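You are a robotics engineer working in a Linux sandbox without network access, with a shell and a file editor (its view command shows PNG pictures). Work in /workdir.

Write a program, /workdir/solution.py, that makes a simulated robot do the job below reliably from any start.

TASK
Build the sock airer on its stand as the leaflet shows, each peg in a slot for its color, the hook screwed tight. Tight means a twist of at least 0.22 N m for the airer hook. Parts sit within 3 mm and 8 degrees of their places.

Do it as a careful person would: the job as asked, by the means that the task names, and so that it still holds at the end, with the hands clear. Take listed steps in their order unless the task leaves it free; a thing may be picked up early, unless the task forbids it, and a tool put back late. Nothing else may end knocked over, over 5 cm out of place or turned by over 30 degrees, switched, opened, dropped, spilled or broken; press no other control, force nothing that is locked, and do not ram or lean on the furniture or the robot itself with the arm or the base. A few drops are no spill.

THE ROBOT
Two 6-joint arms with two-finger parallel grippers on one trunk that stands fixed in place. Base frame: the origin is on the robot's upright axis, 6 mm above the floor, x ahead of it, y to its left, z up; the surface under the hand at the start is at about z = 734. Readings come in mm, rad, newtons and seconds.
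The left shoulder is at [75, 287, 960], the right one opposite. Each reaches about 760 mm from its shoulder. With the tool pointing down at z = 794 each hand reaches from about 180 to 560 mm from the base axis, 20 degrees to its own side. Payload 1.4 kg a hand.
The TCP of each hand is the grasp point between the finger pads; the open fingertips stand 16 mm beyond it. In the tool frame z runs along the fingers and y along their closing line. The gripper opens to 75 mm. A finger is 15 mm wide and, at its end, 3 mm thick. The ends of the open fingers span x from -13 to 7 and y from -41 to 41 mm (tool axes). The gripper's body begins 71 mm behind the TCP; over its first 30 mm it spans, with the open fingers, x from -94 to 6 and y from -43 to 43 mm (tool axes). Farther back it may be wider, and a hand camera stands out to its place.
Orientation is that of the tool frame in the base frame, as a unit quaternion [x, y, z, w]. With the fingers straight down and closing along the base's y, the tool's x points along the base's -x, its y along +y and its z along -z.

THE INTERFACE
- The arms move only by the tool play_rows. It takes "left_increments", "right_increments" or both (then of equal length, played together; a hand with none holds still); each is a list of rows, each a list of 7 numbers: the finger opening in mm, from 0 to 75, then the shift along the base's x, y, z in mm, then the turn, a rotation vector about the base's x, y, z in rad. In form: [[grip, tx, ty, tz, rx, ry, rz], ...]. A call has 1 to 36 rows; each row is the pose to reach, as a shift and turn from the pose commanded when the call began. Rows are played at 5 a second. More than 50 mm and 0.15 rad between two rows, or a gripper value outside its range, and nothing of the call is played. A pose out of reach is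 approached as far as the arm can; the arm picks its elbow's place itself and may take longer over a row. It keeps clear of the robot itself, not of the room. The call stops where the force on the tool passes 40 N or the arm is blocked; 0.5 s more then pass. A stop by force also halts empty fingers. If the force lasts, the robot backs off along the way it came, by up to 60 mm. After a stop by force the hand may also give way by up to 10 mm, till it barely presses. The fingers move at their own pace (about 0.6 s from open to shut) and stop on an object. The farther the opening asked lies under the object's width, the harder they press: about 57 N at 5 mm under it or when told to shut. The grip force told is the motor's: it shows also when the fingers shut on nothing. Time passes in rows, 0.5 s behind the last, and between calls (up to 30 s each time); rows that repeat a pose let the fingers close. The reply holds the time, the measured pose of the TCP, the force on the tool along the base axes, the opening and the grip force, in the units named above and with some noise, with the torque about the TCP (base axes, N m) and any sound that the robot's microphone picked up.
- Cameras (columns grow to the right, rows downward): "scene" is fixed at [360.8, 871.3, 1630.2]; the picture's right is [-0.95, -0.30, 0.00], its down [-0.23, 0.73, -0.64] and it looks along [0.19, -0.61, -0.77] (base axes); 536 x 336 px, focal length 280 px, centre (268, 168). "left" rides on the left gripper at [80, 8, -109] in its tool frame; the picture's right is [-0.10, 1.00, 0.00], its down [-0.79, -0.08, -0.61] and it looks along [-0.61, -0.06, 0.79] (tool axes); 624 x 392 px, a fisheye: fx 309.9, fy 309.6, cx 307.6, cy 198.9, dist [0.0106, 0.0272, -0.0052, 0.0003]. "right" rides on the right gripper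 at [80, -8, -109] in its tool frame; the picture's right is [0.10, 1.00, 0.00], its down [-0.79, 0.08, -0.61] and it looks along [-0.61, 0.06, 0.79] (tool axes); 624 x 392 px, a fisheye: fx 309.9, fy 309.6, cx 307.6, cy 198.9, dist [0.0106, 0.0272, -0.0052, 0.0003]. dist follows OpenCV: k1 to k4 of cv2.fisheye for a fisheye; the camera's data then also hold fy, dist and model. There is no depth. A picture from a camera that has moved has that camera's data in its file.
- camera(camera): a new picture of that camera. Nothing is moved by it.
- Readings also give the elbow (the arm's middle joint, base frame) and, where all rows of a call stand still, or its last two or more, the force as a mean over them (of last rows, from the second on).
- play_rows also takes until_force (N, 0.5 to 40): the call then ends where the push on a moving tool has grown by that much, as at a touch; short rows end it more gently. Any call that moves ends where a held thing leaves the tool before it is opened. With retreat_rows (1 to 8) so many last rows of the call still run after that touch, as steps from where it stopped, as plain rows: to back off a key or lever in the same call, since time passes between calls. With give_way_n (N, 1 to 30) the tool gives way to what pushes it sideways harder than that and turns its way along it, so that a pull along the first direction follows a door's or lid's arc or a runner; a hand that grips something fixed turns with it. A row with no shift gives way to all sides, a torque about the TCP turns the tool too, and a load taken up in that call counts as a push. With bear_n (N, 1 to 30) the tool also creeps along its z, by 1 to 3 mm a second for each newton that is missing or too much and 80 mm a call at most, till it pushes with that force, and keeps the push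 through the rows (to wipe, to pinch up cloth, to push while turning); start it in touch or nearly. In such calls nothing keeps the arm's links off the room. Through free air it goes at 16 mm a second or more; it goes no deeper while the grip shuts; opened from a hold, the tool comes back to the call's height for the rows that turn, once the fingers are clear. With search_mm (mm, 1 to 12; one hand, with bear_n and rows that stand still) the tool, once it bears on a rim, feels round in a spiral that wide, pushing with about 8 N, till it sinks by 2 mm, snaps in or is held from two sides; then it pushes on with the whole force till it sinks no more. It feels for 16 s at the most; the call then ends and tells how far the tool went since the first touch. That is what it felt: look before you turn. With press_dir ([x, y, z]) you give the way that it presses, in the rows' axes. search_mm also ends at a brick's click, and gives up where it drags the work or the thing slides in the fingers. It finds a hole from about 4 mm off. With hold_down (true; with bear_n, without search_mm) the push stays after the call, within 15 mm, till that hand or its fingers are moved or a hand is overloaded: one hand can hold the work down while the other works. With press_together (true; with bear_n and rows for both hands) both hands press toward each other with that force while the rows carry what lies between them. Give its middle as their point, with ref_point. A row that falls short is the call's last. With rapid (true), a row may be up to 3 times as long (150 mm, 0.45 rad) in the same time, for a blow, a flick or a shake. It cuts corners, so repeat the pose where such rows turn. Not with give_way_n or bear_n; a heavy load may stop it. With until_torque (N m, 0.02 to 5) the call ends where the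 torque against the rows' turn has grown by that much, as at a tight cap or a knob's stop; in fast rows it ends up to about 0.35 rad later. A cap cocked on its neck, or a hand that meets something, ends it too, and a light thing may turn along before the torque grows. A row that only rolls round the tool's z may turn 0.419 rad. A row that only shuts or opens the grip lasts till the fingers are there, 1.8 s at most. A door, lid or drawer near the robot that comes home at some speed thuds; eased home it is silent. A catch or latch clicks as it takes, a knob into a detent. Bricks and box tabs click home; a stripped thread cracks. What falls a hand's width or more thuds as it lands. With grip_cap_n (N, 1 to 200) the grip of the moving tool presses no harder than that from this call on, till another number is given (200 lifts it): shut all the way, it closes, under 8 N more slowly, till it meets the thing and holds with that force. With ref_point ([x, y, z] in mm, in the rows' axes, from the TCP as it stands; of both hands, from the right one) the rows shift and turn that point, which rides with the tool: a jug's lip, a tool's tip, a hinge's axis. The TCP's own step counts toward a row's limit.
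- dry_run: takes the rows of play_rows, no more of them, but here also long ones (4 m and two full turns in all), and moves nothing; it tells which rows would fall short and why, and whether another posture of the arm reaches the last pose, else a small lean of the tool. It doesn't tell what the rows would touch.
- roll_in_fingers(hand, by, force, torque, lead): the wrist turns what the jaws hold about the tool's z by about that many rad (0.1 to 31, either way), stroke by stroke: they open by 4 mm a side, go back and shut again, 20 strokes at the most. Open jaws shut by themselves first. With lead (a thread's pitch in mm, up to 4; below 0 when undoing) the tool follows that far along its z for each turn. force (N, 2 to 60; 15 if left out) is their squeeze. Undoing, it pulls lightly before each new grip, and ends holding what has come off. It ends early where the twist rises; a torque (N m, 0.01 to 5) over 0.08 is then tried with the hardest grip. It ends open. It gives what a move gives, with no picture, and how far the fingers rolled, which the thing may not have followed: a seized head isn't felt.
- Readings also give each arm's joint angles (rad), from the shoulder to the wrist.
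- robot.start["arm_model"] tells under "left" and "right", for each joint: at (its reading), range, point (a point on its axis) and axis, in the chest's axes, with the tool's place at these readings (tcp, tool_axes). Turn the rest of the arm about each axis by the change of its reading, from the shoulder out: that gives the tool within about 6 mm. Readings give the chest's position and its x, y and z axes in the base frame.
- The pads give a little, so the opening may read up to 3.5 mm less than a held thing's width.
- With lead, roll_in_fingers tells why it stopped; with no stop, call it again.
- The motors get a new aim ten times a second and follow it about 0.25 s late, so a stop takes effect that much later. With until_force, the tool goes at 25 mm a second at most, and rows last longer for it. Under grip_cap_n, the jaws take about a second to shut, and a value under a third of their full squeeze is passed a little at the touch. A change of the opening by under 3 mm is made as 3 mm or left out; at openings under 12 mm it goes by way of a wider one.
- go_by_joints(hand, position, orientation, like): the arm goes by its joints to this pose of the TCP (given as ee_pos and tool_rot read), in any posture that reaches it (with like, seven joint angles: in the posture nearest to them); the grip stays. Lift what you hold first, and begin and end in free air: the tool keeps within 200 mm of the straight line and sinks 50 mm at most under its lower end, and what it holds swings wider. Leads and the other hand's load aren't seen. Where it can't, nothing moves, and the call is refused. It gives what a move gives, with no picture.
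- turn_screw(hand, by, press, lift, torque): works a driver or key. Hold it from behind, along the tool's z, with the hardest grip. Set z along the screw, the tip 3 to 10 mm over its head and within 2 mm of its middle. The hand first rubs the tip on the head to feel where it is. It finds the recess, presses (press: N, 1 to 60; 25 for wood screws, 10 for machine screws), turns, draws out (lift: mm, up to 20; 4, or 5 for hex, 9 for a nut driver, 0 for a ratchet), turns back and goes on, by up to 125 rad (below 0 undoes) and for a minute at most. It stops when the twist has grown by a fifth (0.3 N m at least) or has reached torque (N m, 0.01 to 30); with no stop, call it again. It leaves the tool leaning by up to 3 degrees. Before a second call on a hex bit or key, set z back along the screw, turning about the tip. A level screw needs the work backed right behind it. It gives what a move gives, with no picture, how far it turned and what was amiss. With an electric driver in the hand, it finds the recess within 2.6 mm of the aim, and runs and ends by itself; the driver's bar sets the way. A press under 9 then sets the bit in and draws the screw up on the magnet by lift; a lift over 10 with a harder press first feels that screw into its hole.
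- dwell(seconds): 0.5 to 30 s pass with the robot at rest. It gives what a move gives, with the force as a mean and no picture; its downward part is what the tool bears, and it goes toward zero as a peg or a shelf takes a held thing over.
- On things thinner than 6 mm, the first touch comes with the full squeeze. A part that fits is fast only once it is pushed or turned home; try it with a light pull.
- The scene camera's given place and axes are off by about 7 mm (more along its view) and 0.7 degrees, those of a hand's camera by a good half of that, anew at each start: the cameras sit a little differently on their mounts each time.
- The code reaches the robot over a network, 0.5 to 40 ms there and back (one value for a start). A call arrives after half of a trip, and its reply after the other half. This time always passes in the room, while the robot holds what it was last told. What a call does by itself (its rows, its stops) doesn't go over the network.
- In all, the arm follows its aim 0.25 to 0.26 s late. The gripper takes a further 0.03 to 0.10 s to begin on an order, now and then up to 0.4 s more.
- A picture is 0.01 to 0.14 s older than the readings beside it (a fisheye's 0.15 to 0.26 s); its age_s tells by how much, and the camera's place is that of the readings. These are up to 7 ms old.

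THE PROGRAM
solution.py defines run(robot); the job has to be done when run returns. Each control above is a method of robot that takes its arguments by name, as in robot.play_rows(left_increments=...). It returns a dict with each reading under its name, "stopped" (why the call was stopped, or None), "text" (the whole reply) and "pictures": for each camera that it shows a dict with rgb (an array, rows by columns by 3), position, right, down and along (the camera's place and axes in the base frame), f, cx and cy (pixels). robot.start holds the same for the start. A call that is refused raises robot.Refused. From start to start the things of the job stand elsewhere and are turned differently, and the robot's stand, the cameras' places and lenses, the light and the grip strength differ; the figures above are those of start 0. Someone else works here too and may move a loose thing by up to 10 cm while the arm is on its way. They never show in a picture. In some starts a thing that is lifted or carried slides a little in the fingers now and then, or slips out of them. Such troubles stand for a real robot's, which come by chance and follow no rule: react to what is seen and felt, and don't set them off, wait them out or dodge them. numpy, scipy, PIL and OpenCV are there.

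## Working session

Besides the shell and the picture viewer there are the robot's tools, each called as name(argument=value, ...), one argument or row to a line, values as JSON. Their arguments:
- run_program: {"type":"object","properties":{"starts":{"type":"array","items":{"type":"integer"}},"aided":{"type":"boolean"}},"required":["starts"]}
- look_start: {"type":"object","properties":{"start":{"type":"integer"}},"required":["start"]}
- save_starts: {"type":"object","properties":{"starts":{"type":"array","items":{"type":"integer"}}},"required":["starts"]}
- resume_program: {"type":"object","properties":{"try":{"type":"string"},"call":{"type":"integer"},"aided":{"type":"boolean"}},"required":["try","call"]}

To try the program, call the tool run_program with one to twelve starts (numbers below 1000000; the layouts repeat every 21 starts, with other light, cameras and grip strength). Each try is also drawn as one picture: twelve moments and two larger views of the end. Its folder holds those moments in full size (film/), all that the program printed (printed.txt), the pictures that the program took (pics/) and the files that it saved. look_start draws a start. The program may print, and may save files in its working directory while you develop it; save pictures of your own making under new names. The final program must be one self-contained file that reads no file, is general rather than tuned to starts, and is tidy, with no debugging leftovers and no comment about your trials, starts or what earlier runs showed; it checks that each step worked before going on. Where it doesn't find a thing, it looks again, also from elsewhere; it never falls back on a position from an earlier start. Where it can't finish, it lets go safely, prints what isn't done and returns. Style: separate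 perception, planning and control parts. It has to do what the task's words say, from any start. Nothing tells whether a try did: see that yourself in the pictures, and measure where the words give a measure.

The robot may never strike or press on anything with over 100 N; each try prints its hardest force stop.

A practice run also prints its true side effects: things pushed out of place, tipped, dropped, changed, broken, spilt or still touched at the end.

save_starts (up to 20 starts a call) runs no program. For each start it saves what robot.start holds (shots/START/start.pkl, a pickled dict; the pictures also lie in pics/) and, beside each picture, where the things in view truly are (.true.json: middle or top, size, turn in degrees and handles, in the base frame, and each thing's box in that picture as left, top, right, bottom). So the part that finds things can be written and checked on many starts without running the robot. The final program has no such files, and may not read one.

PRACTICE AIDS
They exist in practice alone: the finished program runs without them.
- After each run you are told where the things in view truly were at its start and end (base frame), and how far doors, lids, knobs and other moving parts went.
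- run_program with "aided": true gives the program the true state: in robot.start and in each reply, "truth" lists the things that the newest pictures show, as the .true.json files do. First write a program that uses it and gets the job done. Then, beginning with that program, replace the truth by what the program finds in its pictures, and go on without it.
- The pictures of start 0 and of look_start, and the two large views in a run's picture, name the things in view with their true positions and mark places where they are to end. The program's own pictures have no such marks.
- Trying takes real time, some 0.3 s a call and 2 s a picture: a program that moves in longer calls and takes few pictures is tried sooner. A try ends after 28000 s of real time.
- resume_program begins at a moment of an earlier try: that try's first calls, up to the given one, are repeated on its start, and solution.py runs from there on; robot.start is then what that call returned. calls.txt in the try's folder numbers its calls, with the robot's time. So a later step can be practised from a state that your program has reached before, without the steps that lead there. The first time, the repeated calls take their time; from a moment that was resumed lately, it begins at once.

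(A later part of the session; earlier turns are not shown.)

```bash
cd /workdir && cat src/h_grasps.py
```

```text
# =============================================================================
# Planning 2: ways to hold a part, and which of them take it from where it is to where it belongs.
# =============================================================================

JAW_PLAY, HOOK_PLAY, HOVER = 12.0, 30.0, 22.0
TIP_REACH, TIP_HALF_WIDTH, MOST_TILT = 15.5, 6.0, 64
HANDY_REACH, FINGER_REACH = 440.0, 740.0
REGRASP_COST, OVERHANG_COST, MISHAP_COST, TILTED_TURN_COST, MOST_LEGS = 3.0, 5.0, 0.7, 7.0, 4


@dataclass
class Grasps:
    """Tool poses in the part's frame, what speaks against each, and the part's width between the pads."""
    tools: np.ndarray
    costs: np.ndarray
    widths: np.ndarray
    upright_only: np.ndarray

    @staticmethod
    def of(found, upright_only=()):
        every = [*upright_only, *found]
        return Grasps(*(np.array([one[k] for one in every]) for k in range(3)), np.arange(len(every)) < len(upright_only))


def pinches(point, closing, width, rooms, cost=0.0, step=4):
    """Pinches about a point, tilted about the closing line. For each (up, room), the tips stay within that room under the point."""
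    up = unit(rooms[0][0] - closing * (closing @ rooms[0][0]))
    for y, tilt in itertools.product((closing, -closing), np.arange(-MOST_TILT, MOST_TILT + 1, step) * DEG):
        r = np.c_[np.cross(y, -up), y, -up] @ rot(Y * tilt)
        backs = [TIP_REACH + (TIP_HALF_WIDTH * abs(way @ r[:, 0]) - room) / -(way @ r[:, 2]) for way, room in rooms if way @ r[:, 2] < -0.4]
        yield pose(point - max([3.0, *backs]) * r[:, 2], r), cost + 0.8 * (tilt + 10 * DEG) ** 2, width


def pinches_of(shape, scale, up):
    """How a part can be pinched while this direction of its frame points up."""
    found = []
    if shape is HOOK:
        point, width, on_face = scale * Z * KNOB_HEIGHT / 2, 1.93 * scale * KNOB_RADIUS, (Z, scale * KNOB_HEIGHT / 2 - 3)
        if up[2] > UPRIGHT:
            for closing in ring(1, 0)[2:5]:
                found += pinches(point, closing, width, [on_face])
        else:
            for lean in (0, -15 * DEG, 15 * DEG):
                room = scale * KNOB_RADIUS - 5 - 20 * abs(lean)
                found += pinches(point, rot(Z * lean) @ unit(np.cross(up, Z)), width, [(up, room), on_face], 3 * abs(lean))
            found += pinches(scale * Z * KNOB_TOP / 2 + 9 * unit(up * (1, 1, 0)), Z, scale * KNOB_TOP, [(up, 4.5)], 0.8)
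    elif shape in PEGS.values():
        size = scale * np.array(CAP)
        for k, closing in enumerate((X, Y)):
            if abs(up[k]) < 0.75:
                rooms = [(up, size[1 - k] / 2 - 2)] * int(up[2] < UPRIGHT) + [(Z, size[2] / 2 - 3.5)]
                found += pinches(Z * size[2] / 2, closing, size[k], rooms, cost=1 - k)
    elif abs(up[1]) < up[2]:
        size = scale * (shape.bounds[0, 1] - shape.bounds[0, 0])
        for x in np.linspace(9 - size[0] / 2, size[0] / 2 - 9, 2 * round(size[0] / 30) + 1):
            found += pinches(np.array([x, 0, size[2] / 2]), Y, size[1], [(up, size[2] / 2 - 2)], (x / 110) ** 2, 8)
    alone = Space(-np.inf, [(shape, np.eye(4), scale)], fixtures=())
    return [one for one in found if alone.clearance(one[0], gripper_balls(one[2] + JAW_PLAY)) > 1.5]


@dataclass(eq=False)
class Station:
    """Where a part is taken or let go."""
    parent: object  # None is the table; an arm already holds the part
    local: np.ndarray
    place: np.ndarray
    depth: float = 0.0  # over which pins or a slot guide the part
    cost: float = 0.0
    play: float = JAW_PLAY
    body: Body = None
    turn: float = 0.0  # that the part has to be given there, clockwise
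    rest: np.ndarray = None  # where it comes to rest on its parent
    push: object = None  # the first of the pushes that get it there
    righted: np.ndarray = None  # where it stands after being let go leaning

    @property
    def lift(self):
        return self.depth + HOVER

    def tools(self, grasps, which, step):
        """The tool's poses for some of the grasps, over the part's turn."""
        turned = [nudged(self.place, np.r_[0, 0, 0, -Z * turn]) for turn in np.linspace(0, self.turn, 1 + math.ceil(self.turn / step))]
        tools = np.array(turned)[:, None] @ grasps.tools[which]
        return tools if self.righted is None else np.where(grasps.upright_only[which, None, None], self.righted @ grasps.tools[which], tools)


@dataclass
class Leg:
    arm: Arm
    grasp: np.ndarray
    width: float
    source: Station
    goal: Station


def strain(arm, tools, reserve=1.0):
    """What speaks against these tool poses; infinite out of reach. The reserve is for a part that shifts in the fingers."""
    q = arm.readings_for(tools, 1)
    slack, lean = arm.slack(q), np.abs(q[..., 4] - math.pi / 2)
    wrist, room = np.linalg.norm((arm.chain(q)[..., 3, :] - arm.foot)[..., :2], axis=-1), np.zeros(slack.shape)
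    room[slack > 0] = arm.self_room(q[slack > 0])
    cost = 2 * np.maximum(0, 0.9 - q[..., 2]) + 3 * np.maximum(0, 0.25 - slack) + 0.3 * lean ** 2 + 3 * np.maximum(0, lean - 1)
    within = (slack > 0.02 + 0.04 * reserve) & (q[..., 2] > ELBOW_MIN + 0.18 * reserve) & (wrist > 170) & (room > 17 + 8 * reserve)
    return np.where(within, cost + 0.04 * np.maximum(0, 60 - room), np.inf)


def room_for(space, arm, gap, tool, lift):
    """The gripper's clearance at a pose and straight above it. The fingertips may come a little closer."""
    balls = gripper_balls(gap, arm.sign)
    tips = balls[:, 2] > 8
    room = space.clearance(tool, balls[tips]) + 1
    for height in np.linspace(0, lift, 2 + int(lift / 25)):
        if room > 0:
            room = min(room, space.clearance(shifted(tool, Z * height), balls[~tips]))
    return room


def cheapest_chain(table, first, between, last, direct):
    """The cost and the (station, way, station) legs of the best chain in a table of costs by station and way of holding."""
    rows, arrived, trail, best = first, np.zeros(len(first)), [], (np.inf, [])
    for _ in range(MOST_LEGS):
        options = arrived[:, None] + table[rows]
        holding, origin = options.min(0), rows[options.argmin(0)]
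        ends = holding + table[last]
        if ends.min() < best[0] and (trail or direct):
            goal, way = np.unravel_index(ends.argmin(), ends.shape)
            legs = [(origin[way], way, last[goal])]
            for earlier_origin, ways in trail[::-1]:
                way = ways[legs[0][0] - between[0]]
                legs.insert(0, (earlier_origin[way], way, legs[0][0]))
            best = ends.min(), legs
        if not len(between) or best[0] < holding.min() + REGRASP_COST:
            break
        options = holding + table[between]
        trail.append((origin, options.argmin(1)))
        rows, arrived = between, options.min(1) + REGRASP_COST
    return best


def cost_table(arms, grasps, space, stations, reserve):
    """What speaks against each way of holding at each station, as far as that can be told without looking for collisions."""
    balls = gripper_balls(grasps.widths.min() + JAW_PLAY)[-40:]
    heights = np.array([apply(tool, balls[:, :3]) for tool in grasps.tools])
    table = np.full((len(stations), len(arms), len(grasps.tools)), np.inf)
    for rows, station in zip(table, stations):
        up = station.place[2]
        fit = ((heights @ up[:3] + up[3] - balls[:, 3]).min(1) > space.floor) & ~(grasps.upright_only & (up[2] < UPRIGHT))
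        if station.turn:
            fit &= -grasps.tools[:, 2, 2] > math.cos(MOST_TILT * DEG)
        tools = station.tools(grasps, fit, 1.1)
        costs = grasps.costs[fit] / 2 + station.cost + MISHAP_COST * space.risk(tools[0]) ** 2
        costs += TILTED_TURN_COST * (1 + tools[0, :, 2, 2]) * (station.turn > 0)
        tools = np.r_[tools, shifted(tools[:1], Z * station.lift)]
        rows[:, fit] = [strain(arm, tools, reserve).max(0) + costs for arm in arms]
    return table.reshape(len(stations), -1)


def plan_route(arms, grasps, space, sources, goals, stops=(), later_space=None, reserve=1.0):
    """The cost and the legs of the best way from a source to a goal, by way of stops where needed.

    A source on an arm is held with the last of the grasps.
    With a later space, the part has to go to a stop first, and all but its first pick-up has to fit into that space.
    """
    if not goals or not sources or not len(grasps.tools):
        return np.inf, []
    stations, count, checked = [*sources, *goals, *stops], len(grasps.tools), set()
    first, last, between = np.split(np.arange(len(stations)), [len(sources), len(sources) + len(goals)])
    reserve *= not isinstance(sources[0].parent, Arm)
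    table = cost_table(arms, grasps, space, stations, reserve)
    if not reserve:
        way = (arms.index(sources[0].parent) + 1) * count - 1
        table[0], table[0, way] = np.inf, 0
        checked.add((0, way))
    while True:
        cost, legs = cheapest_chain(table, first, between, last, direct=not later_space)
        unchecked = {(k, way) for a, way, b in legs for k in (a, b)} - checked
        if not unchecked:
            return cost, [Leg(arms[way // count], grasps.tools[way % count], grasps.widths[way % count], stations[a], stations[b])
                          for a, way, b in legs]
        checked |= unchecked
        for k, way in unchecked:
            station, (arm, grasp) = stations[k], divmod(way, count)
            room = functools.partial(room_for, space if k in first else later_space or space, arms[arm], grasps.widths[grasp] + station.play)
            tools = station.tools(grasps, [grasp], 0.3)[:, 0]
            least = min(room(tool, station.lift) for tool in tools)
            cost = 0.12 * max(0, 10 - least) + OVERHANG_COST * (room(tools[0], 130) < min(2, least - 2))
            table[k, way] += cost if least > 3 * reserve - 1 else np.inf


def plan_strokes(arms, space, centre, scale):
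    """For the knob of a hook at this place: the arm, the grasp and the run of yaws that turn it farthest at one go."""
    yaws, best = np.arange(0, 360, 6) * DEG, (-np.inf, None)
    for arm, (grasp, cost, width) in itertools.product(arms, pinches_of(HOOK, scale, Z)):
        if grasp[1, 1] < 0.99:
            continue
        tools = poses(centre, turns(2, yaws)) @ grasp
        free = strain(arm, tools) < 1.45
        free[free] = [room_for(space, arm, width + HOOK_PLAY, tool, 0) > 2 for tool in tools[free]]
        runs = [np.argmin(np.r_[np.roll(free, -k), False]) for k in range(len(yaws))]
        k = np.argmax(runs)
        span = (runs[k] - 1) * yaws[1]
        if span > 0.6 and min(span, math.pi) - cost > best[0]:
            spare = max(0, span - math.pi - 0.2) / 2
            best = min(span, math.pi) - cost, (arm, grasp, width, yaws[k] + spare, yaws[k] + span - spare)
    return best[1]


def plan_touch(arms, space, points, way, beside=None):
    """The arm and the pose in which shut fingers best touch one of the points from above and can follow a way from there.

    What is in the space `beside` has to be missed only at the start.
    """
    pitch, lean, roll = grid(np.arange(-32, 65, 6) * DEG, np.arange(-30, 31, 15) * DEG, np.arange(-90, 91, 45) * DEG)
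    options = []
    for arm, (rank, point) in itertools.product(arms, enumerate(points)):
        r = turns(2, math.atan2(*(point - arm.foot)[1::-1])) @ turns(1, -pitch) @ turns(0, lean) @ turns(2, roll) @ DOWN
        tools = poses(point + np.outer(np.abs(r[:, 2]) @ (TIP_HALF_WIDTH, 2, 0), Z) - (TIP_REACH - 0.5) * r[..., 2], r)
        costs = strain(arm, shifted(tools, np.array([0 * Z, Z * HOVER, way, way + Z * HOVER])[:, None]), 0.5).max(0)
        costs += 0.15 * rank + 1 + r[:, 2, 2] + 0.2 * np.abs(roll)
        options += [(cost, arm, tool) for cost, tool in zip(costs, tools) if np.isfinite(cost)]
    for _, arm, tool in sorted(options, key=lambda option: option[0]):
        balls = gripper_balls(0, arm.sign)
        path = shifted(tool, np.r_[np.linspace(way, 0 * Z, 2 + int(norm(way) / 20)), [Z * HOVER, way + Z * HOVER]])
        if all(space.clearance(one, balls[balls[:, 2] < 3]) > 3.5 for one in path) and not (beside and beside.clearance(tool, balls) < 0):
            return arm, tool
    return None


def free_places(top, room, balls, attitudes, arms, count):
    """Poses for a part on the table, picked from all over the cells that have room and are in easy reach; with each, the room it leaves."""
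    rng = np.random.default_rng(0)
    handy = [np.abs(np.linalg.norm(top.xy - arm.foot[:2], axis=-1) - HANDY_REACH) < 190 for arm in arms]
    cells = np.argwhere((room > 30) & np.any(handy, 0))
    if not len(cells):
        return []
    centres = top.xy[tuple(cells[rng.integers(len(cells), size=60 * count)].T)]
    places = (poses(np.c_[centres, np.zeros(len(centres))], turns(2, rng.uniform(0, 2 * math.pi, len(centres))))
              @ np.array(attitudes)[rng.integers(len(attitudes), size=len(centres))])
    points = np.einsum('nij,kj->nki', places[:, :2, :3], balls[:, :3]) + places[:, None, :2, 3]
    left = room[top.cells(points @ (1, 1j))].min(1)
    return [(places[k], left[k]) for k in np.flatnonzero(left >= 18)[:count]]


@dataclass
class Push:
    """A fingertip's push against the side of a part on the table, and the part's pose after it."""
    contact: np.ndarray
    way: np.ndarray
    place: np.ndarray
    touch: tuple = None  # the arm and the tool's first pose


def pushes(filling, place, floor, room_at, lengths=(35, 70, 120), step=5):
    """The pushes that there is room for, with places in the table's plane as complex numbers. Pushed off its middle, a part turns."""
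    points = apply(place, filling) @ (1, 1j, 0)
    middle = points.mean()
    points = points - middle
    gyration, needed, rows = np.abs(points).mean() ** 2, np.minimum(room_at(middle + points[::5]) - 3, 12), []
    for normal in np.exp(0.5j * np.angle((points ** 2).mean())) * 1j ** np.arange(4):
        depth, half = (points / -normal).real.max(), (points / normal).imag.max()
        for offset, slant in grid(half * np.linspace(-0.85, 0.85, 7) if half > 25 else [0], (0, -0.4, 0.4) if depth < 20 else [0]).T:
            rows.append((normal, normal * np.exp(1j * slant), middle + 1j * normal * offset, depth / math.cos(slant), half))
    normal, way, start, depth, half = np.array(rows).T
    centre, turn, free = middle, 0.0, True
    for length in range(step, max(lengths) + 1, step):
        facing = normal * np.exp(1j * turn)
        lever, move = ((start + length * way - centre) / facing).imag, step * way / facing
        ahead = move.real * gyration / (gyration + lever ** 2)
        centre, turn = centre + facing * (ahead + 1j * np.clip(move.imag, -ahead / 2, ahead / 2)), turn - ahead * lever / gyration
        free &= (np.abs(lever) < half.real) & (room_at(centre[:, None] + np.outer(np.exp(1j * turn), points[::5])) > needed).all(1)
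        for k in np.flatnonzero(free) if length in lengths else ():
            contact, shift, before, after = (np.array([z.real, z.imag, 0]) for z in (start[k] - depth[k] * way[k], length * way[k], middle, centre[k]))
            yield Push(contact + Z * floor, shift, flat_pose(after, turn[k]) @ shifted(place, -before))


def push_routes(arms, space, solid, room_at, most=130):
    """(cost, pose, first push) for places that a part can be pushed to in a few moves, the most promising first."""
    def distance(point):
        return min(norm((point - arm.foot)[:2]) for arm in arms)

    def drawback(route):
        points = apply(route[1], filling[::10])
        return route[0] + abs(distance(points.mean(0)) - HANDY_REACH) / 20 - np.minimum(room_at(points @ (1, 1j, 0)), 80).mean() / 10

    (shape, place, scale), beside = solid, Space(-np.inf, [solid], fixtures=())
    filling, routes, frontier, seen = scale * shape.filling(), [], [(0.0, place, None)], set()
    for _ in range(4):
        fresh = []
        for cost, start, first in frontier:
            for push in pushes(filling, start, space.floor, room_at):
                cell = tuple((difference(push.place, place) / (25, 25, 1, 1, 1, 0.3)).round())
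                if cell in seen or distance(push.contact) > FINGER_REACH:
                    continue
                push.touch = first.touch if first else plan_touch(arms, space, push.contact - np.outer((9, 17, 28), unit(push.way)), push.way, beside)
                if push.touch:
                    seen.add(cell)
                    fresh.append((cost + 0.8 + norm(push.way) / 150 + (0 if first else space.risk(push.touch[1])), push.place, first or push))
        frontier = sorted(fresh, key=drawback)[:most]
        routes += frontier
    return sorted(routes, key=drawback)
```

```bash
cd /workdir && cat src/j_control.py
```

```text
# =============================================================================
# Control: one hand's moves, on soft joints with friction.
# =============================================================================

MOST_ROWS = 36
VERTICAL_STIFFNESS = 0.33  # N per mm
HOME_PUSH, HARDEST_PUSH = 12.0, 20.0
MOST_LEAN, ROCKING = 4 * DEG, 3.5 * DEG


class Trouble(Exception):
    """A step that didn't work out and can be tried again."""


class Stuck(Exception):
    """A step that can't be done."""


class OutOfTime(Exception):
    """The job has met with too much trouble to go on."""


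class Hand:
    def __init__(self, robot, world, side):
        self.robot, self.world, self.side, self.arm = robot, world, side, world.arms[side]
        self.reply, self.grip = robot.start, FULL_GAP
        self.view = self.held = self.held_width = self.planned = self.first_hold = self.taken_from = None
        self.aim, self.aim_is_sure = self.arm.joints_from(robot.start), True
        world.postures[self.arm] = Posture(self.aim, np.zeros(6), robot.start[side + '_finger_gap'])
        data = robot.start['pictures'][side]
        axes = Rotation.from_matrix(np.array([data['right'], data['down'], data['along']]).T).as_matrix()
        self.arm.camera_mount = inv(self.arm.fk(self.aim)) @ pose(data['position'], axes)
        self.lens = Lens(data)

    @property
    def q(self):
        return self.world.postures[self.arm].q

    @property
    def gap(self):
        return self.world.postures[self.arm].gap

    @property
    def tool(self):
        return self.world.tool(self.arm)

    @property
    def hold(self):
        """The tool's pose in the held part's frame. A peg may lean about its tip, so that the tool keeps the attitude planned for it."""
        tool, tip = inv(self.held.local), -Z * PEG_REACH * self.world.scale
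        lean = rotvec(self.planned[:3, :3] @ tool[:3, :3].T) * (self.held.shape in PEGS.values())
        return pose(tip, rot(unit(lean) * min(norm(lean), MOST_LEAN))) @ pose(-tip) @ tool

    @property
    def grasp(self):
        return self.hold, 0.0, self.held_width

    def look(self):
        data = self.robot.camera(camera=self.side)['pictures'][self.side]
        return View(self.arm, self.world.postures[self.arm], Picture(data, self.arm.mount(), self.gap))

    def read(self, reply, commanded=()):
        """Takes in the reply to a move through these postures."""
        before, q = self.world.postures[self.arm], self.arm.joints_from(reply)
        last_way = before.last_way
        for step in (np.diff(commanded, axis=0) if np.abs(q - before.q).max() > 0.05 and len(commanded) > 1 else [q - before.q]):
            last_way = np.clip(last_way + step / 0.0015, -1, 1)
        self.reply, self.world.postures[self.arm] = reply, Posture(q, last_way, reply[self.side + '_finger_gap'])
        if reply['stopped'] or 'out of reach' in reply['text']:
            self.aim, self.aim_is_sure = q - self.arm.lead_for(q, reply[self.side + '_ft_force']), False
        if self.held and self.gap < self.held_width - 4.5:
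            body, self.held = self.held, None
            self.world.lose(body)
            raise Trouble(f'the {body.name} slipped out of the fingers')

    def play(self, aims, **options):
        """Plays rows that command these postures. Only a stop that was asked for may cut them short."""
        for first in range(0, len(aims), MOST_ROWS):
            part, here = aims[first:first + MOST_ROWS], self.arm.fk(self.aim)
            rows = [[float(self.grip), *difference(t, here).tolist()] for t in self.arm.fk(part)]
            reply = self.robot.play_rows(**{self.side + '_increments': rows}, **options)
            self.aim = part[-1]
            self.read(reply, part)
            if reply['stopped'] and 'until_torque' in options:
                return
            if reply['stopped']:
                raise Trouble(reply['stopped'])

    def realign(self):
        """After a stop or a shortfall the robot's command is known only roughly; this sets it anew, in free air."""
        if not self.aim_is_sure or norm(self.exerted([0, 1, 2])) > 8:
            q, t = self.q, self.arm.fk(self.q)
            with contextlib.suppress(self.robot.Refused):
                reply = self.robot.go_by_joints(hand=self.side, position=t[:3, 3].tolist(), like=list(self.reply[self.side + '_joint angles']),
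                                                orientation=Rotation.from_matrix(t[:3, :3]).as_quat().tolist())
                note('realigned', (self.arm.joints_from(reply) - q) / DEG)
                self.aim, self.aim_is_sure = q, True
                self.read(reply)

    def travel(self, waypoints):
        self.realign()
        path = joint_line(self.arm, [self.aim, *waypoints[1:]])
        self.play(np.r_[path[:-1], np.linspace(path[-2] if len(path) > 1 else self.aim, path[-1], 6)[[3, 5]]])
        self.realign()
        if norm((self.arm.fk(self.q) - self.arm.fk(path[-1]))[:3, 3]) > 30:
            raise Trouble(f'the {self.side} arm fell short')

    def set_grip(self, gap, **options):
        self.grip = float(np.clip(gap, 0, FULL_GAP))
        self.play(np.array([self.aim] * 3), **options)

    def exerted(self, components):
        """The force or twist that best explains by how much the command leads, friction included."""
        leads = self.arm.jacobian(self.q)[components] / STIFFNESS / FRICTION_LEAD
        return np.linalg.lstsq(leads.T, (self.aim - self.q) / FRICTION_LEAD, rcond=None)[0]

    @property
    def push(self):
        return -self.exerted([0, 1, 2])[2]

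    @property
    def twist(self):
        return self.exerted([0, 1, 2, 5])[3]

    def line_to(self, tool, step):
        d = difference(tool, self.tool)
        rows = max(1, math.ceil(max(norm(d[:3]) / step, norm(d[3:]) / 0.08)))
        return [nudged(self.tool, d * (k + 1) / rows) for k in range(rows)]

    def glide(self, tools, push=0.0, twist=0.0, pulls=0.0, **options):
        """Moves through these true poses, pushing down so hard and allowing for the joints' friction."""
        q = self.arm.readings_for(np.array([self.tool, *tools]))
        q += self.q - q[0]
        leads = [self.arm.lead_for(one, force, twist) for one, force in zip(q[1:], np.broadcast_to(pulls - push * Z, (len(tools), 3)))]
        self.play_smoothly(q[1:] + leads + FRICTION_LEAD * np.tanh(np.diff(q, axis=0) / 0.004), **options)

    def play_smoothly(self, aims, **options):
        aims = np.clip(aims, self.arm.low, self.arm.high)
        self.play(joint_line(self.arm, [self.aim, *aims], 14, 0.12), **options)

    def move_to(self, tool, push=0.0, step=10.0):
        self.glide(self.line_to(tool, step), push)

    def press(self, push):
        """Pushes straight down where the tool is, and no longer to any side."""
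        self.glide([self.tool], push)

    def nudge(self, d, step=10.0):
        """Shifts and turns the command, which goes on leading as it does."""
        q = self.arm.readings_for(np.array([self.tool, *self.line_to(nudged(self.tool, d), step)]))
        self.play_smoothly(self.aim + q[1:] - q[0])

    def settle(self, tool, tolerance=0.5, tries=7):
        """Works the tool up to a pose against the joints' friction. Tells whether it got there."""
        for attempt in range(tries + 1):
            d = difference(tool, self.tool)
            if max(norm(d[:2]), abs(d[2]) / 2.5, 100 * norm(d[3:])) < tolerance * (1 + attempt / 10):
                return True
            if attempt == tries or (attempt and norm(self.exerted([0, 1, 2])) > 6):
                break
            self.nudge(d * (1 if norm(d[:3]) > 5 else 0.6))
        return norm(d[:3]) < 2.5

    def lower(self, tool, tip, guided, push, enough=0.0):
        """Goes down toward a pose until it stops, and returns the height left.

        Until pins or a slot take over at the height `guided`, it steers the point `tip` of the tool frame.
        """
        patience = 0.6
        for _ in range(45):
            d = difference(tool @ pose(tip), self.tool @ pose(tip))
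            height = -d[2]
            if height < enough and guided:
                break
            if self.push > 3.0 or height < 0:
                before = self.tool[2, 3]
                self.nudge(np.r_[0, 0, min(0, (self.push - push) / VERTICAL_STIFFNESS), 0, 0, 0])
                if before - self.tool[2, 3] < 2 or height < 1.5:
                    break
            elif height > guided - 3:
                waiting = 0 < height - guided < 4 and guided and norm(d[:2]) + 50 * abs(d[5]) > patience
                patience += 0.07 * waiting
                down = 0.3 if waiting else np.clip((height - guided) / 2, 2.5, 8)
                self.nudge(difference(nudged(self.tool @ pose(tip), np.r_[0.6 * d[:2], -down, 0.5 * d[3:]]) @ pose(-tip), self.tool))
            else:
                self.nudge(np.r_[0, 0, -min(height + 4, 14), 0, 0, 0], 5)
        return self.tool[2, 3] - tool[2, 3]

    def rub(self, tool, push, widest):
        """Circles about a pose under a light push until the tool sinks or has strayed that far."""
        self.press(push)
        height, turn = self.tool[2, 3] - tool[2, 3], np.arange(1, 9) / 8
        for lap in range(1, 9):
            circle = (lap + turn) * np.exp(2j * math.pi * turn)
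            self.glide(shifted(tool, np.c_[circle.real, circle.imag, np.full(8, height)]), push)
            if self.tool[2, 3] - tool[2, 3] < height - 2.5 or norm((self.tool - tool)[:2, 3]) > widest:
                break

    def rock(self, push):
        """Sways the tool round and round under a push, which frees a peg that has jammed askew."""
        ways, pivot = np.r_[ring(1, 0, 6), ring(1, 0, 6), ring(0.5, 0, 4), np.zeros((2, 3))], self.tool[:3, 3] - 25 * Z
        self.glide([pose(pivot, rot(ROCKING * np.cross(Z, way))) @ shifted(self.tool, -pivot) for way in ways], push, pulls=2.5 * ways)

    def push_home(self, tool, loose, no_farther=False):
        """Pushes down to a pose against a snug fit, and on until it sinks no more. Returns the height left.

        Above the height `loose` nothing should resist.
        """
        def height():
            return self.tool[2, 3] - tool[2, 3]

        before, push, lowest = np.inf, HOME_PUSH, 3 if no_farther else -20
        for _ in range(20):
            if height() < max(lowest, -8) or self.push > 7 and (height() > loose or before - height() < 5):
                break
            before = height()
            self.move_to(shifted(tool, Z * (before - 9)), max(self.push, 1.0), 3.5)
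        before = np.inf
        for _ in range(10):
            if not lowest < height() < loose:
                break
            self.rock(push)
            note('rocked %.0f N' % push, 'to %.1f' % height())
            if before - height() < 0.8:
                if height() < 0 or push >= HARDEST_PUSH:
                    break
                push += 4
            before = height()
        return height()

    def is_caught(self):
        """Tells whether the tool stays put when it pulls lightly to either side."""
        start, q = self.tool, self.q
        for pull in (2, 3, 4, -2, -3, -4):
            self.play_smoothly(np.array([q + self.arm.lead_for(q, pull * start[:3, 1] - 1.5 * Z)]))
            if abs((self.tool - start)[:3, 3] @ start[:3, 1]) > 5:
                return False
        self.play_smoothly(np.array([q + self.arm.lead_for(q, -1.5 * Z)]))
        return True

    def rise(self, height):
        self.move_to(shifted(self.tool, Z * height), -1.0 if self.held else 0.0)
```

```bash
cd /workdir && cat src/k_scout.py
```

```text
# =============================================================================
# The scout: moves the cameras about and keeps the model of the world up to date.
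# =============================================================================

TABLE_GUESS = 734.0
UNSEEN_HEIGHT = 115.0
WORK_RADIUS = 800.0
ON_TABLE = sigmas(4, 4, 0.15, 0.2, 0.05, 1.5)
ROLLED_ABOUT = sigmas(2, 2, 2, 3, 5, 8)
IN_SLOT = sigmas(0.6, 0.6, 0.15, 0.8, 0.8, 1.5)
SEATED = sigmas(0.5, 0.5, 1.0, 1.0, 1.0, 1.5)
PROUD = sigmas(2, 1.5, 3, 4, 6, 4)
ANYHOW = sigmas(5, 5, 5, 12, 6, 6)
RINGS_OF_VIEWS = (({'left': (-45, -15, 15, 45, 75, 105), 'right': (35, 5, -25, -55)}, 330, 1040, 10),
                  ({'left': (90, 65, 40, 15, -10, -35), 'right': (25, 0, -25, -50)}, 500, 1010, 28))


class Scout:
    def __init__(self, robot):
        self.robot = robot
        self.world = world = World(robot.start, TABLE_GUESS)
        self.hands = {world.arms[side]: Hand(robot, world, side) for side in HANDS}
        self.rack, self.stand = world.declare('rack', RACK), world.declare('stand', STAND)
        self.spine, self.cover, self.hook = (world.declare(*what) for what in (('spine', SPINE), ('cover strip', COVER), ('hook', HOOK)))
        self.bars = [world.declare('cross bar', BAR) for _ in range(3)]
        self.pegs = [world.declare('peg', PEGS[colour]) for _, colour in RACK_SLOTS]
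        self.strips = [self.cover, self.spine, *self.bars]
        self.parked, self.mishaps = set(), []
        self.top = self.table_top = None

    # ----- what is where

    def knows(self, body):
        return body in self.world.bodies

    def slots(self):
        """Every slot that can take a peg now: its parent, its pose there, and the colour that belongs in it."""
        slots = [(self.rack, pose(slot), None) for slot, _ in RACK_SLOTS]
        for side in (-1, 1) if self.hook.parent is self.spine else ():
            slots += [(bar, pose((side * x, 0, BAR_HEIGHT)), colour) for bar in self.bars for x, colour in ((INNER_SLOT, YELLOW), (OUTER_SLOT, BLUE))]
            slots.append((self.spine, pose((side * END_SLOT, 0, SPINE_HEIGHT)), RED))
        return slots

    def peg_in(self, parent, slot):
        return next((peg for peg in filter(self.knows, self.pegs) if peg.parent is parent and norm((peg.local - slot)[:2, 3]) < 22), None)

    def slot_of(self, peg):
        return min((slot for parent, slot, _ in self.slots() if parent is peg.parent), key=lambda slot: norm((peg.local - slot)[:2, 3]))

    def pride(self, peg):
        """How far a peg stands proud of its slot."""
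        return (peg.local - self.slot_of(peg))[2, 3]

    def bench(self):
        """The stand's pose, turned so that its y points away from the robot."""
        t = self.world.pose_of(self.stand)
        return t if t[:2, 1] @ t[:2, 3] > 0 else t @ flat_pose((0, 0, 0), math.pi)

    # ----- getting about

    def easel(self):
        """A box for the leaflet, which leans back behind the stand and behind whatever lies there."""
        bench, foot = self.bench(), 175.0
        for shape, t, scale in (self.world.solid(body) for body in self.world.bodies if body.parent is None):
            points = apply(inv(bench) @ t, shape_balls(shape, scale)[:, :3])
            foot = max(foot, points[np.abs(points[:, 0]) < 330, 1].max(initial=0) + 25)
        return bench @ pose((0, foot, 0), rot(-X * 25 * DEG)) @ pose((0, 100, 200)), np.array([300.0, 100.0, 200.0])

    def space(self, without=(), extra=()):
        world = self.world
        solids = [world.solid(body) for body in world.bodies if body not in without and not isinstance(body.root.parent, Arm)]
        if not self.knows(self.stand):
            return Space(world.table + UNSEEN_HEIGHT, solids)
        return Space(world.table, [*solids, *extra], (TRUNK, self.easel()), self.mishaps)

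    def balls(self, hand):
        balls = gripper_balls(max(hand.gap, hand.grip), hand.arm.sign)
        if hand.held:
            balls = np.r_[balls, carried(shape_balls(hand.held.shape, self.world.scale), hand.held.local)]
        return balls

    def go(self, hand, q):
        self.make_room_for(hand)
        self.travel(hand, q)

    def travel(self, hand, q):
        way = find_way(hand.arm, hand.q, q, self.space(), self.balls(hand))
        if not way:
            raise Trouble('there is no free way')
        hand.travel(way)

    def park(self, hand):
        if hand not in self.parked:
            self.travel(hand, posture_at(hand.arm, 65 * DEG, 270, 1030, 8 * DEG))
            self.parked.add(hand)

    def make_room_for(self, hand):
        for other in self.hands.values():
            if other is not hand:
                self.park(other)
        self.parked.discard(hand)

    def look(self, hand):
        view = hand.look()
        self.world.arrive(view)
        return view

    def observe(self, hand, *bodies, without=None):
        """Fits the model to a new picture; tells whether these bodies show as they should."""
        world, view = self.world, self.look(hand)
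        before = best = world.save()
        best_share, supports = 0.35, {}
        for reaches in ((7, 3.5, 2), (16, 9, 4, 2), (36, 24, 14, 7, 3.5, 2)):
            view.support = {}
            if reaches[0] > 20:
                world.doubt(view.arm)
            world.fit(view, [body for body in world.bodies if body not in (hand.held, without)], reaches)
            share = Support.pooled(view.support.values()).share
            share += 0.1 * (all(view.support.get(body, Support()).good for body in bodies) - 1)
            if share > best_share + 0.05:
                best, best_share, supports = world.save(), share, view.support
            world.restore(before)
            if best_share > 0.72 and all(supports.get(body, Support()).good for body in bodies):
                break
        world.restore(best)
        view.support, hand.view = supports, view
        return all(supports.get(body, Support()).good for body in bodies)

    def look_from(self, hand, q):
        self.go(hand, q)
        return self.look(hand)

    def look_at(self, hand, point, distance, roll=None):
        space, balls = self.space(), self.balls(hand)
        for q in viewpoints(hand.arm, hand.lens, point, distance, roll):
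            if space.clearance(hand.arm.true_tool(q), balls) > 30:
                return self.look_from(hand, q)
        return None

    def look_around(self, point, count, distance=220):
        """Views of a point from places that lie well apart."""
        world, space, options, views = self.world, self.space(), [], []
        solids = [world.solid(body) for body in world.bodies]
        for hand in self.hands.values():
            postures = viewpoints(hand.arm, hand.lens, point, distance)
            for q in postures[::1 + len(postures) // 200]:
                tool = hand.arm.true_tool(q)
                away = apply(tool, hand.arm.mount()[:3, 3]) - point
                if space.clearance(tool, self.balls(hand)) > 35 and tool[2, 3] > world.table + UNSEEN_HEIGHT:
                    hidden = (cast(solids, point + away, unit(ring(20, 0, 5) - away))[0] < norm(away) - 30).mean()
                    options.append((norm(away) / distance + 2 * hidden, hand, q, unit(away)))
        chosen = []
        for _ in range(min(count, len(options))):
            chosen.append(min(options, key=lambda one: one[0] + 5 * sum(max(0, 0.75 - norm(one[3] - other[3])) for other in chosen)))
        for _, hand, q, _ in sorted(chosen, key=lambda one: one[1] in self.parked):
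            hand.grip = hand.grip if hand.held else FULL_GAP
            self.go(hand, q)
            self.observe(hand)
            views.append(hand.view)
        return views

    # ----- the first look round

    def sight_rack(self, view):
        world = self.world
        found = find_rack(view.picture, world.camera(view), world.table)
        if found:
            place, caps, pixels = found
            if not self.knows(self.rack):
                world.attach(self.rack, None, place, sigmas(40, 40, 0.15, 0.05, 0.05, 10))
                for peg, (slot, _) in zip(self.pegs, RACK_SLOTS):
                    world.attach(peg, self.rack, pose(slot), IN_SLOT)
            world.fit_points(view, self.rack, caps, pixels, 2.0)
            world.fit(view)

    def calibrate(self):
        """Learns each arm's errors from its own fingers and from the rack, seen in several postures."""
        world, hands = self.world, list(self.hands.values())[::-1]
        views = [self.look(hand) for hand in hands]
        for view in views:
            world.fit_fingers(view)
        for view in views:
            if not self.knows(self.rack):
                self.sight_rack(view)
        for azimuth, hand in itertools.product((-15, -45, 15, 45), hands):
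            if not self.knows(self.rack):
                self.sight_rack(self.look_from(hand, posture_at(hand.arm, azimuth * DEG, 320, 1030, 15 * DEG)))
        if not self.knows(self.rack):
            raise Trouble('the peg rack is not in sight')
        for hand in hands:
            for roll, distance in ((0, 330), (-80, 250), (-35, 360), (35, 240), (80, 310)):
                view = self.look_at(hand, apply(world.pose_of(self.rack), Z * RACK_SIZE[2]), distance, roll * DEG)
                if view:
                    self.sight_rack(view)
                    views.append(view)
        return views

    def sweep(self, azimuths, radius, height, pitch):
        views = []
        for hand in self.hands.values():
            for azimuth in azimuths[hand.side]:
                views.append(self.look_from(hand, posture_at(hand.arm, azimuth * DEG, radius, height, pitch * DEG)))
                self.world.fit(views[-1])
        return views

    def survey(self):
        world, loose = self.world, [*self.strips, self.hook]
        views = self.calibrate()
        for ring_of_views in RINGS_OF_VIEWS:
            views += self.sweep(*ring_of_views)
            self.search([self.stand], views)
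            if self.knows(self.stand):
                self.search(loose, views)
                world.start_over()
                for view in views[:2]:
                    world.fit_fingers(view)
                for view in views:
                    world.arrive(view)
                    world.fit(view)
                self.search(loose, views)
                if all(map(self.knows, loose)):
                    break
        if not self.knows(self.stand):
            raise Trouble('the stand is not in sight')
        world.anchor(self.stand)
        self.map_table(views, loose)
        for hand in self.hands.values():
            self.polish(hand)

    def polish(self, hand):
        """Looks at the stand from the postures in which the arm's model is least sure."""
        world, arm = self.world, hand.arm
        options = viewpoints(arm, hand.lens, apply(world.pose_of(self.stand), Z * POST_TOP / 2), 170, least_elbow=0.45)
        options = options[np.linspace(0, len(options) - 1, min(len(options), 150)).astype(int)]
        options = options[self.space().clearance(arm.true_tool(options), self.balls(hand)) > 45]
        for _ in range(min(len(options), 3)):
            note('unsure', max(world.uncertainty(arm, q) for q in options))
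            self.go(hand, max(options, key=lambda q: world.uncertainty(arm, q)))
            self.observe(hand)

    def map_table(self, views, loose):
        """Finds the part of the table that things can be put on: it looks bare and lies about the kit."""
        world, bench = self.world, self.bench()
        self.top = TopView([Sight.of(world, view, loose) for view in views], world.table + 5)
        for body in filter(self.knows, loose):
            self.top.cover_up(*world.solid(body))
        kit = np.vstack([apply(t, shape_balls(shape, scale)[:, :3]) for shape, t, scale in map(world.solid, world.bodies)])
        kit = apply(inv(bench), kit)
        about = self.top.region(apply(bench, corners(kit.min(0) - (200, 60, 0), np.maximum(kit.max(0) + (200, 15, 0), 130))))
        _, patches = cv2.connectedComponents((about & (cv2.blur(self.top.maps[None], (3, 3)) > 0.45)).astype(np.uint8))
        self.table_top = patches == np.bincount(patches[patches > 0]).argmax()

    # ----- finding what has no place

    def best_views(self, body, views, count=3):
        world = self.world
        solid, solids = world.solid(body), [world.solid(other) for other in world.bodies]

        def worth(view):
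            camera = world.camera(view)
            away = camera[:3, 3] - solid[1][:3, 3]
            return len(view.picture.predict_edges(camera, solid, solids).point) * away[2] / norm(away) ** 2

        return sorted(views, key=worth)[::-1][:count]

    def try_place(self, body, parent, local, sigma, views):
        """Puts a body at a supposed place and tells how well the pictures bear that out."""
        world = self.world
        world.attach(body, parent, local, sigma)
        supports = []
        for view in self.best_views(body, views):
            world.arrive(view)
            world.fit(view, [body])
            supports.append(view.support.pop(body, Support()))
        return Support.pooled(supports)

    def adopt_best(self, body, candidates, views, enough=np.inf):
        """Of (score, parent, pose, sigma) candidates, keeps the best that the pictures bear out."""
        world = self.world
        before = best = world.save()
        best_score = -np.inf
        for score, *place in candidates:
            support = self.try_place(body, *place, views)
            if support.good and score + support.share > best_score:
                best_score, best = score + support.share, world.save()
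            world.restore(before)
            if best_score >= enough:
                break
        world.restore(best)
        return best is not before

    def find_in_slot(self, peg, parent, slot, views):
        """Looks whether a peg is in a slot, and if it is right down or stands proud."""
        world = self.world
        solids = [world.solid(body) for body in world.bodies]
        places = [slot @ pose(r=rot(Y * lean * DEG)) @ pose(Z * height) for height in (0, *range(6, 55, 5))
                  for lean in (0, -12, 12)[:1 + 2 * (height > 20)]]
        placed = [world.placed(parent, place) for place in places]
        scores = sum((Sight.of(world, view, world.bodies).coverage(solids, peg.shape, placed, world.scale) for view in views), np.zeros(len(places)))
        return self.adopt_best(peg, [(scores[k] / scores.max() - 0.1 * (k > 0), parent, places[k], PROUD if k else SEATED)
                                     for k in np.argsort(-scores)[:4] if scores[k] > max(0.7 * scores.max(), 20)], views)

    def search(self, bodies, views):
        world, top = self.world, None
        bodies = [body for body in bodies if not self.knows(body)]
        sights = [Sight.of(world, view) for view in views] if bodies else []
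        for body in bodies:
            if body is self.hook:
                for spot, witnesses in spots_of(sights, world.table + 14, GREEN, (15, 40)):
                    if norm(spot - self.bench()[:3, 3]) < WORK_RADIUS and self.adopt_best(body, (
                            (score, None, place, ROLLED_ABOUT) for score, place in hook_poses(spot, witnesses, world.table, world.scale)), views):
                        break
            elif body in self.pegs:
                for parent, slot, _ in self.slots():
                    if norm(world.placed(parent, slot)[:2, 3] - body.last_place[:2]) < 22 and not self.peg_in(parent, slot):
                        self.find_in_slot(body, parent, slot, views)
            else:
                top = top or TopView(sights, world.table + 8)
                places = top.matches(body.shape.material[0], *(world.scale * (body.shape.high - body.shape.low)[:2]))
                if self.adopt_best(body, ((0, None, place, ON_TABLE) for place in places), views, enough=0):
                    top.cover_up(*world.solid(body))

    def placing(self, body, t):
        """The parent, pose and sigma for a body that has been made out at this pose."""
        world = self.world
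        if body.shape in (BAR, COVER) and t[2, 2] < 0:
            t = t @ pose(Z * body.shape.high[2] * world.scale, rot(X * math.pi))
        for parent, slot, _ in self.slots() if body in self.pegs and t[2, 2] > UPRIGHT else ():
            mouth = apply(inv(t), world.placed(parent, slot)[:3, 3])
            if norm(mouth[:2]) < 7 and -PEG_REACH < mouth[2] < 6:
                return parent, world.local_to(parent, t), PROUD
        return None, world.local_to(None, t), ANYHOW

    def track_down(self, body, views):
        """Takes a closer look at each trace of a body that may lie anyhow and on anything."""
        world, area = self.world, self.top.region(self.top.xy[self.table_top])
        for trace in Traces(world, views, body.shape, self.top, area).clouds()[:3]:
            near = self.look_around(trace.mean(0), 4, 200 + 100 * (body in self.strips))
            traces = Traces(world, near, body.shape, self.top, area)
            cloud = next((cloud for cloud in traces.clouds() if np.linalg.norm(cloud - trace.mean(0), axis=1).min() < 60), trace)
            if body is self.hook:
                spot = cloud.mean(0)
                floor, witnesses = max(world.table, spot[2] - KNOB_RADIUS), [(Sight.of(world, view, world.bodies), spot) for view in near]
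                found = [(score, shifted(t, Z * floor)) for score, t in hook_poses(spot, witnesses, floor, world.scale)]
            else:
                found = traces.poses(cloud)
            note('trace', len(trace), trace.mean(0), len(cloud), [('%.2f' % score, t[:3, 3], t[2, :3]) for score, t in found])
            if self.adopt_best(body, [(score, *self.placing(body, t)) for score, t in found], near):
                return

    def find(self, body):
        """Looks for a body that has no place: first where it was last, then all over the table."""
        views, rings = [], list(RINGS_OF_VIEWS)
        while not self.knows(body):
            if not views and body.last_place is not None:
                views = self.look_around(np.r_[body.last_place[:2], self.world.table + 30], 4, 280)
            elif rings:
                views += self.sweep(*rings.pop(0))
            else:
                raise Stuck(f'the {body.name} is not to be found')
            views = views or self.sweep(*rings.pop(0))
            self.search([body], views)
            if not self.knows(body):
                self.track_down(body, views)
```

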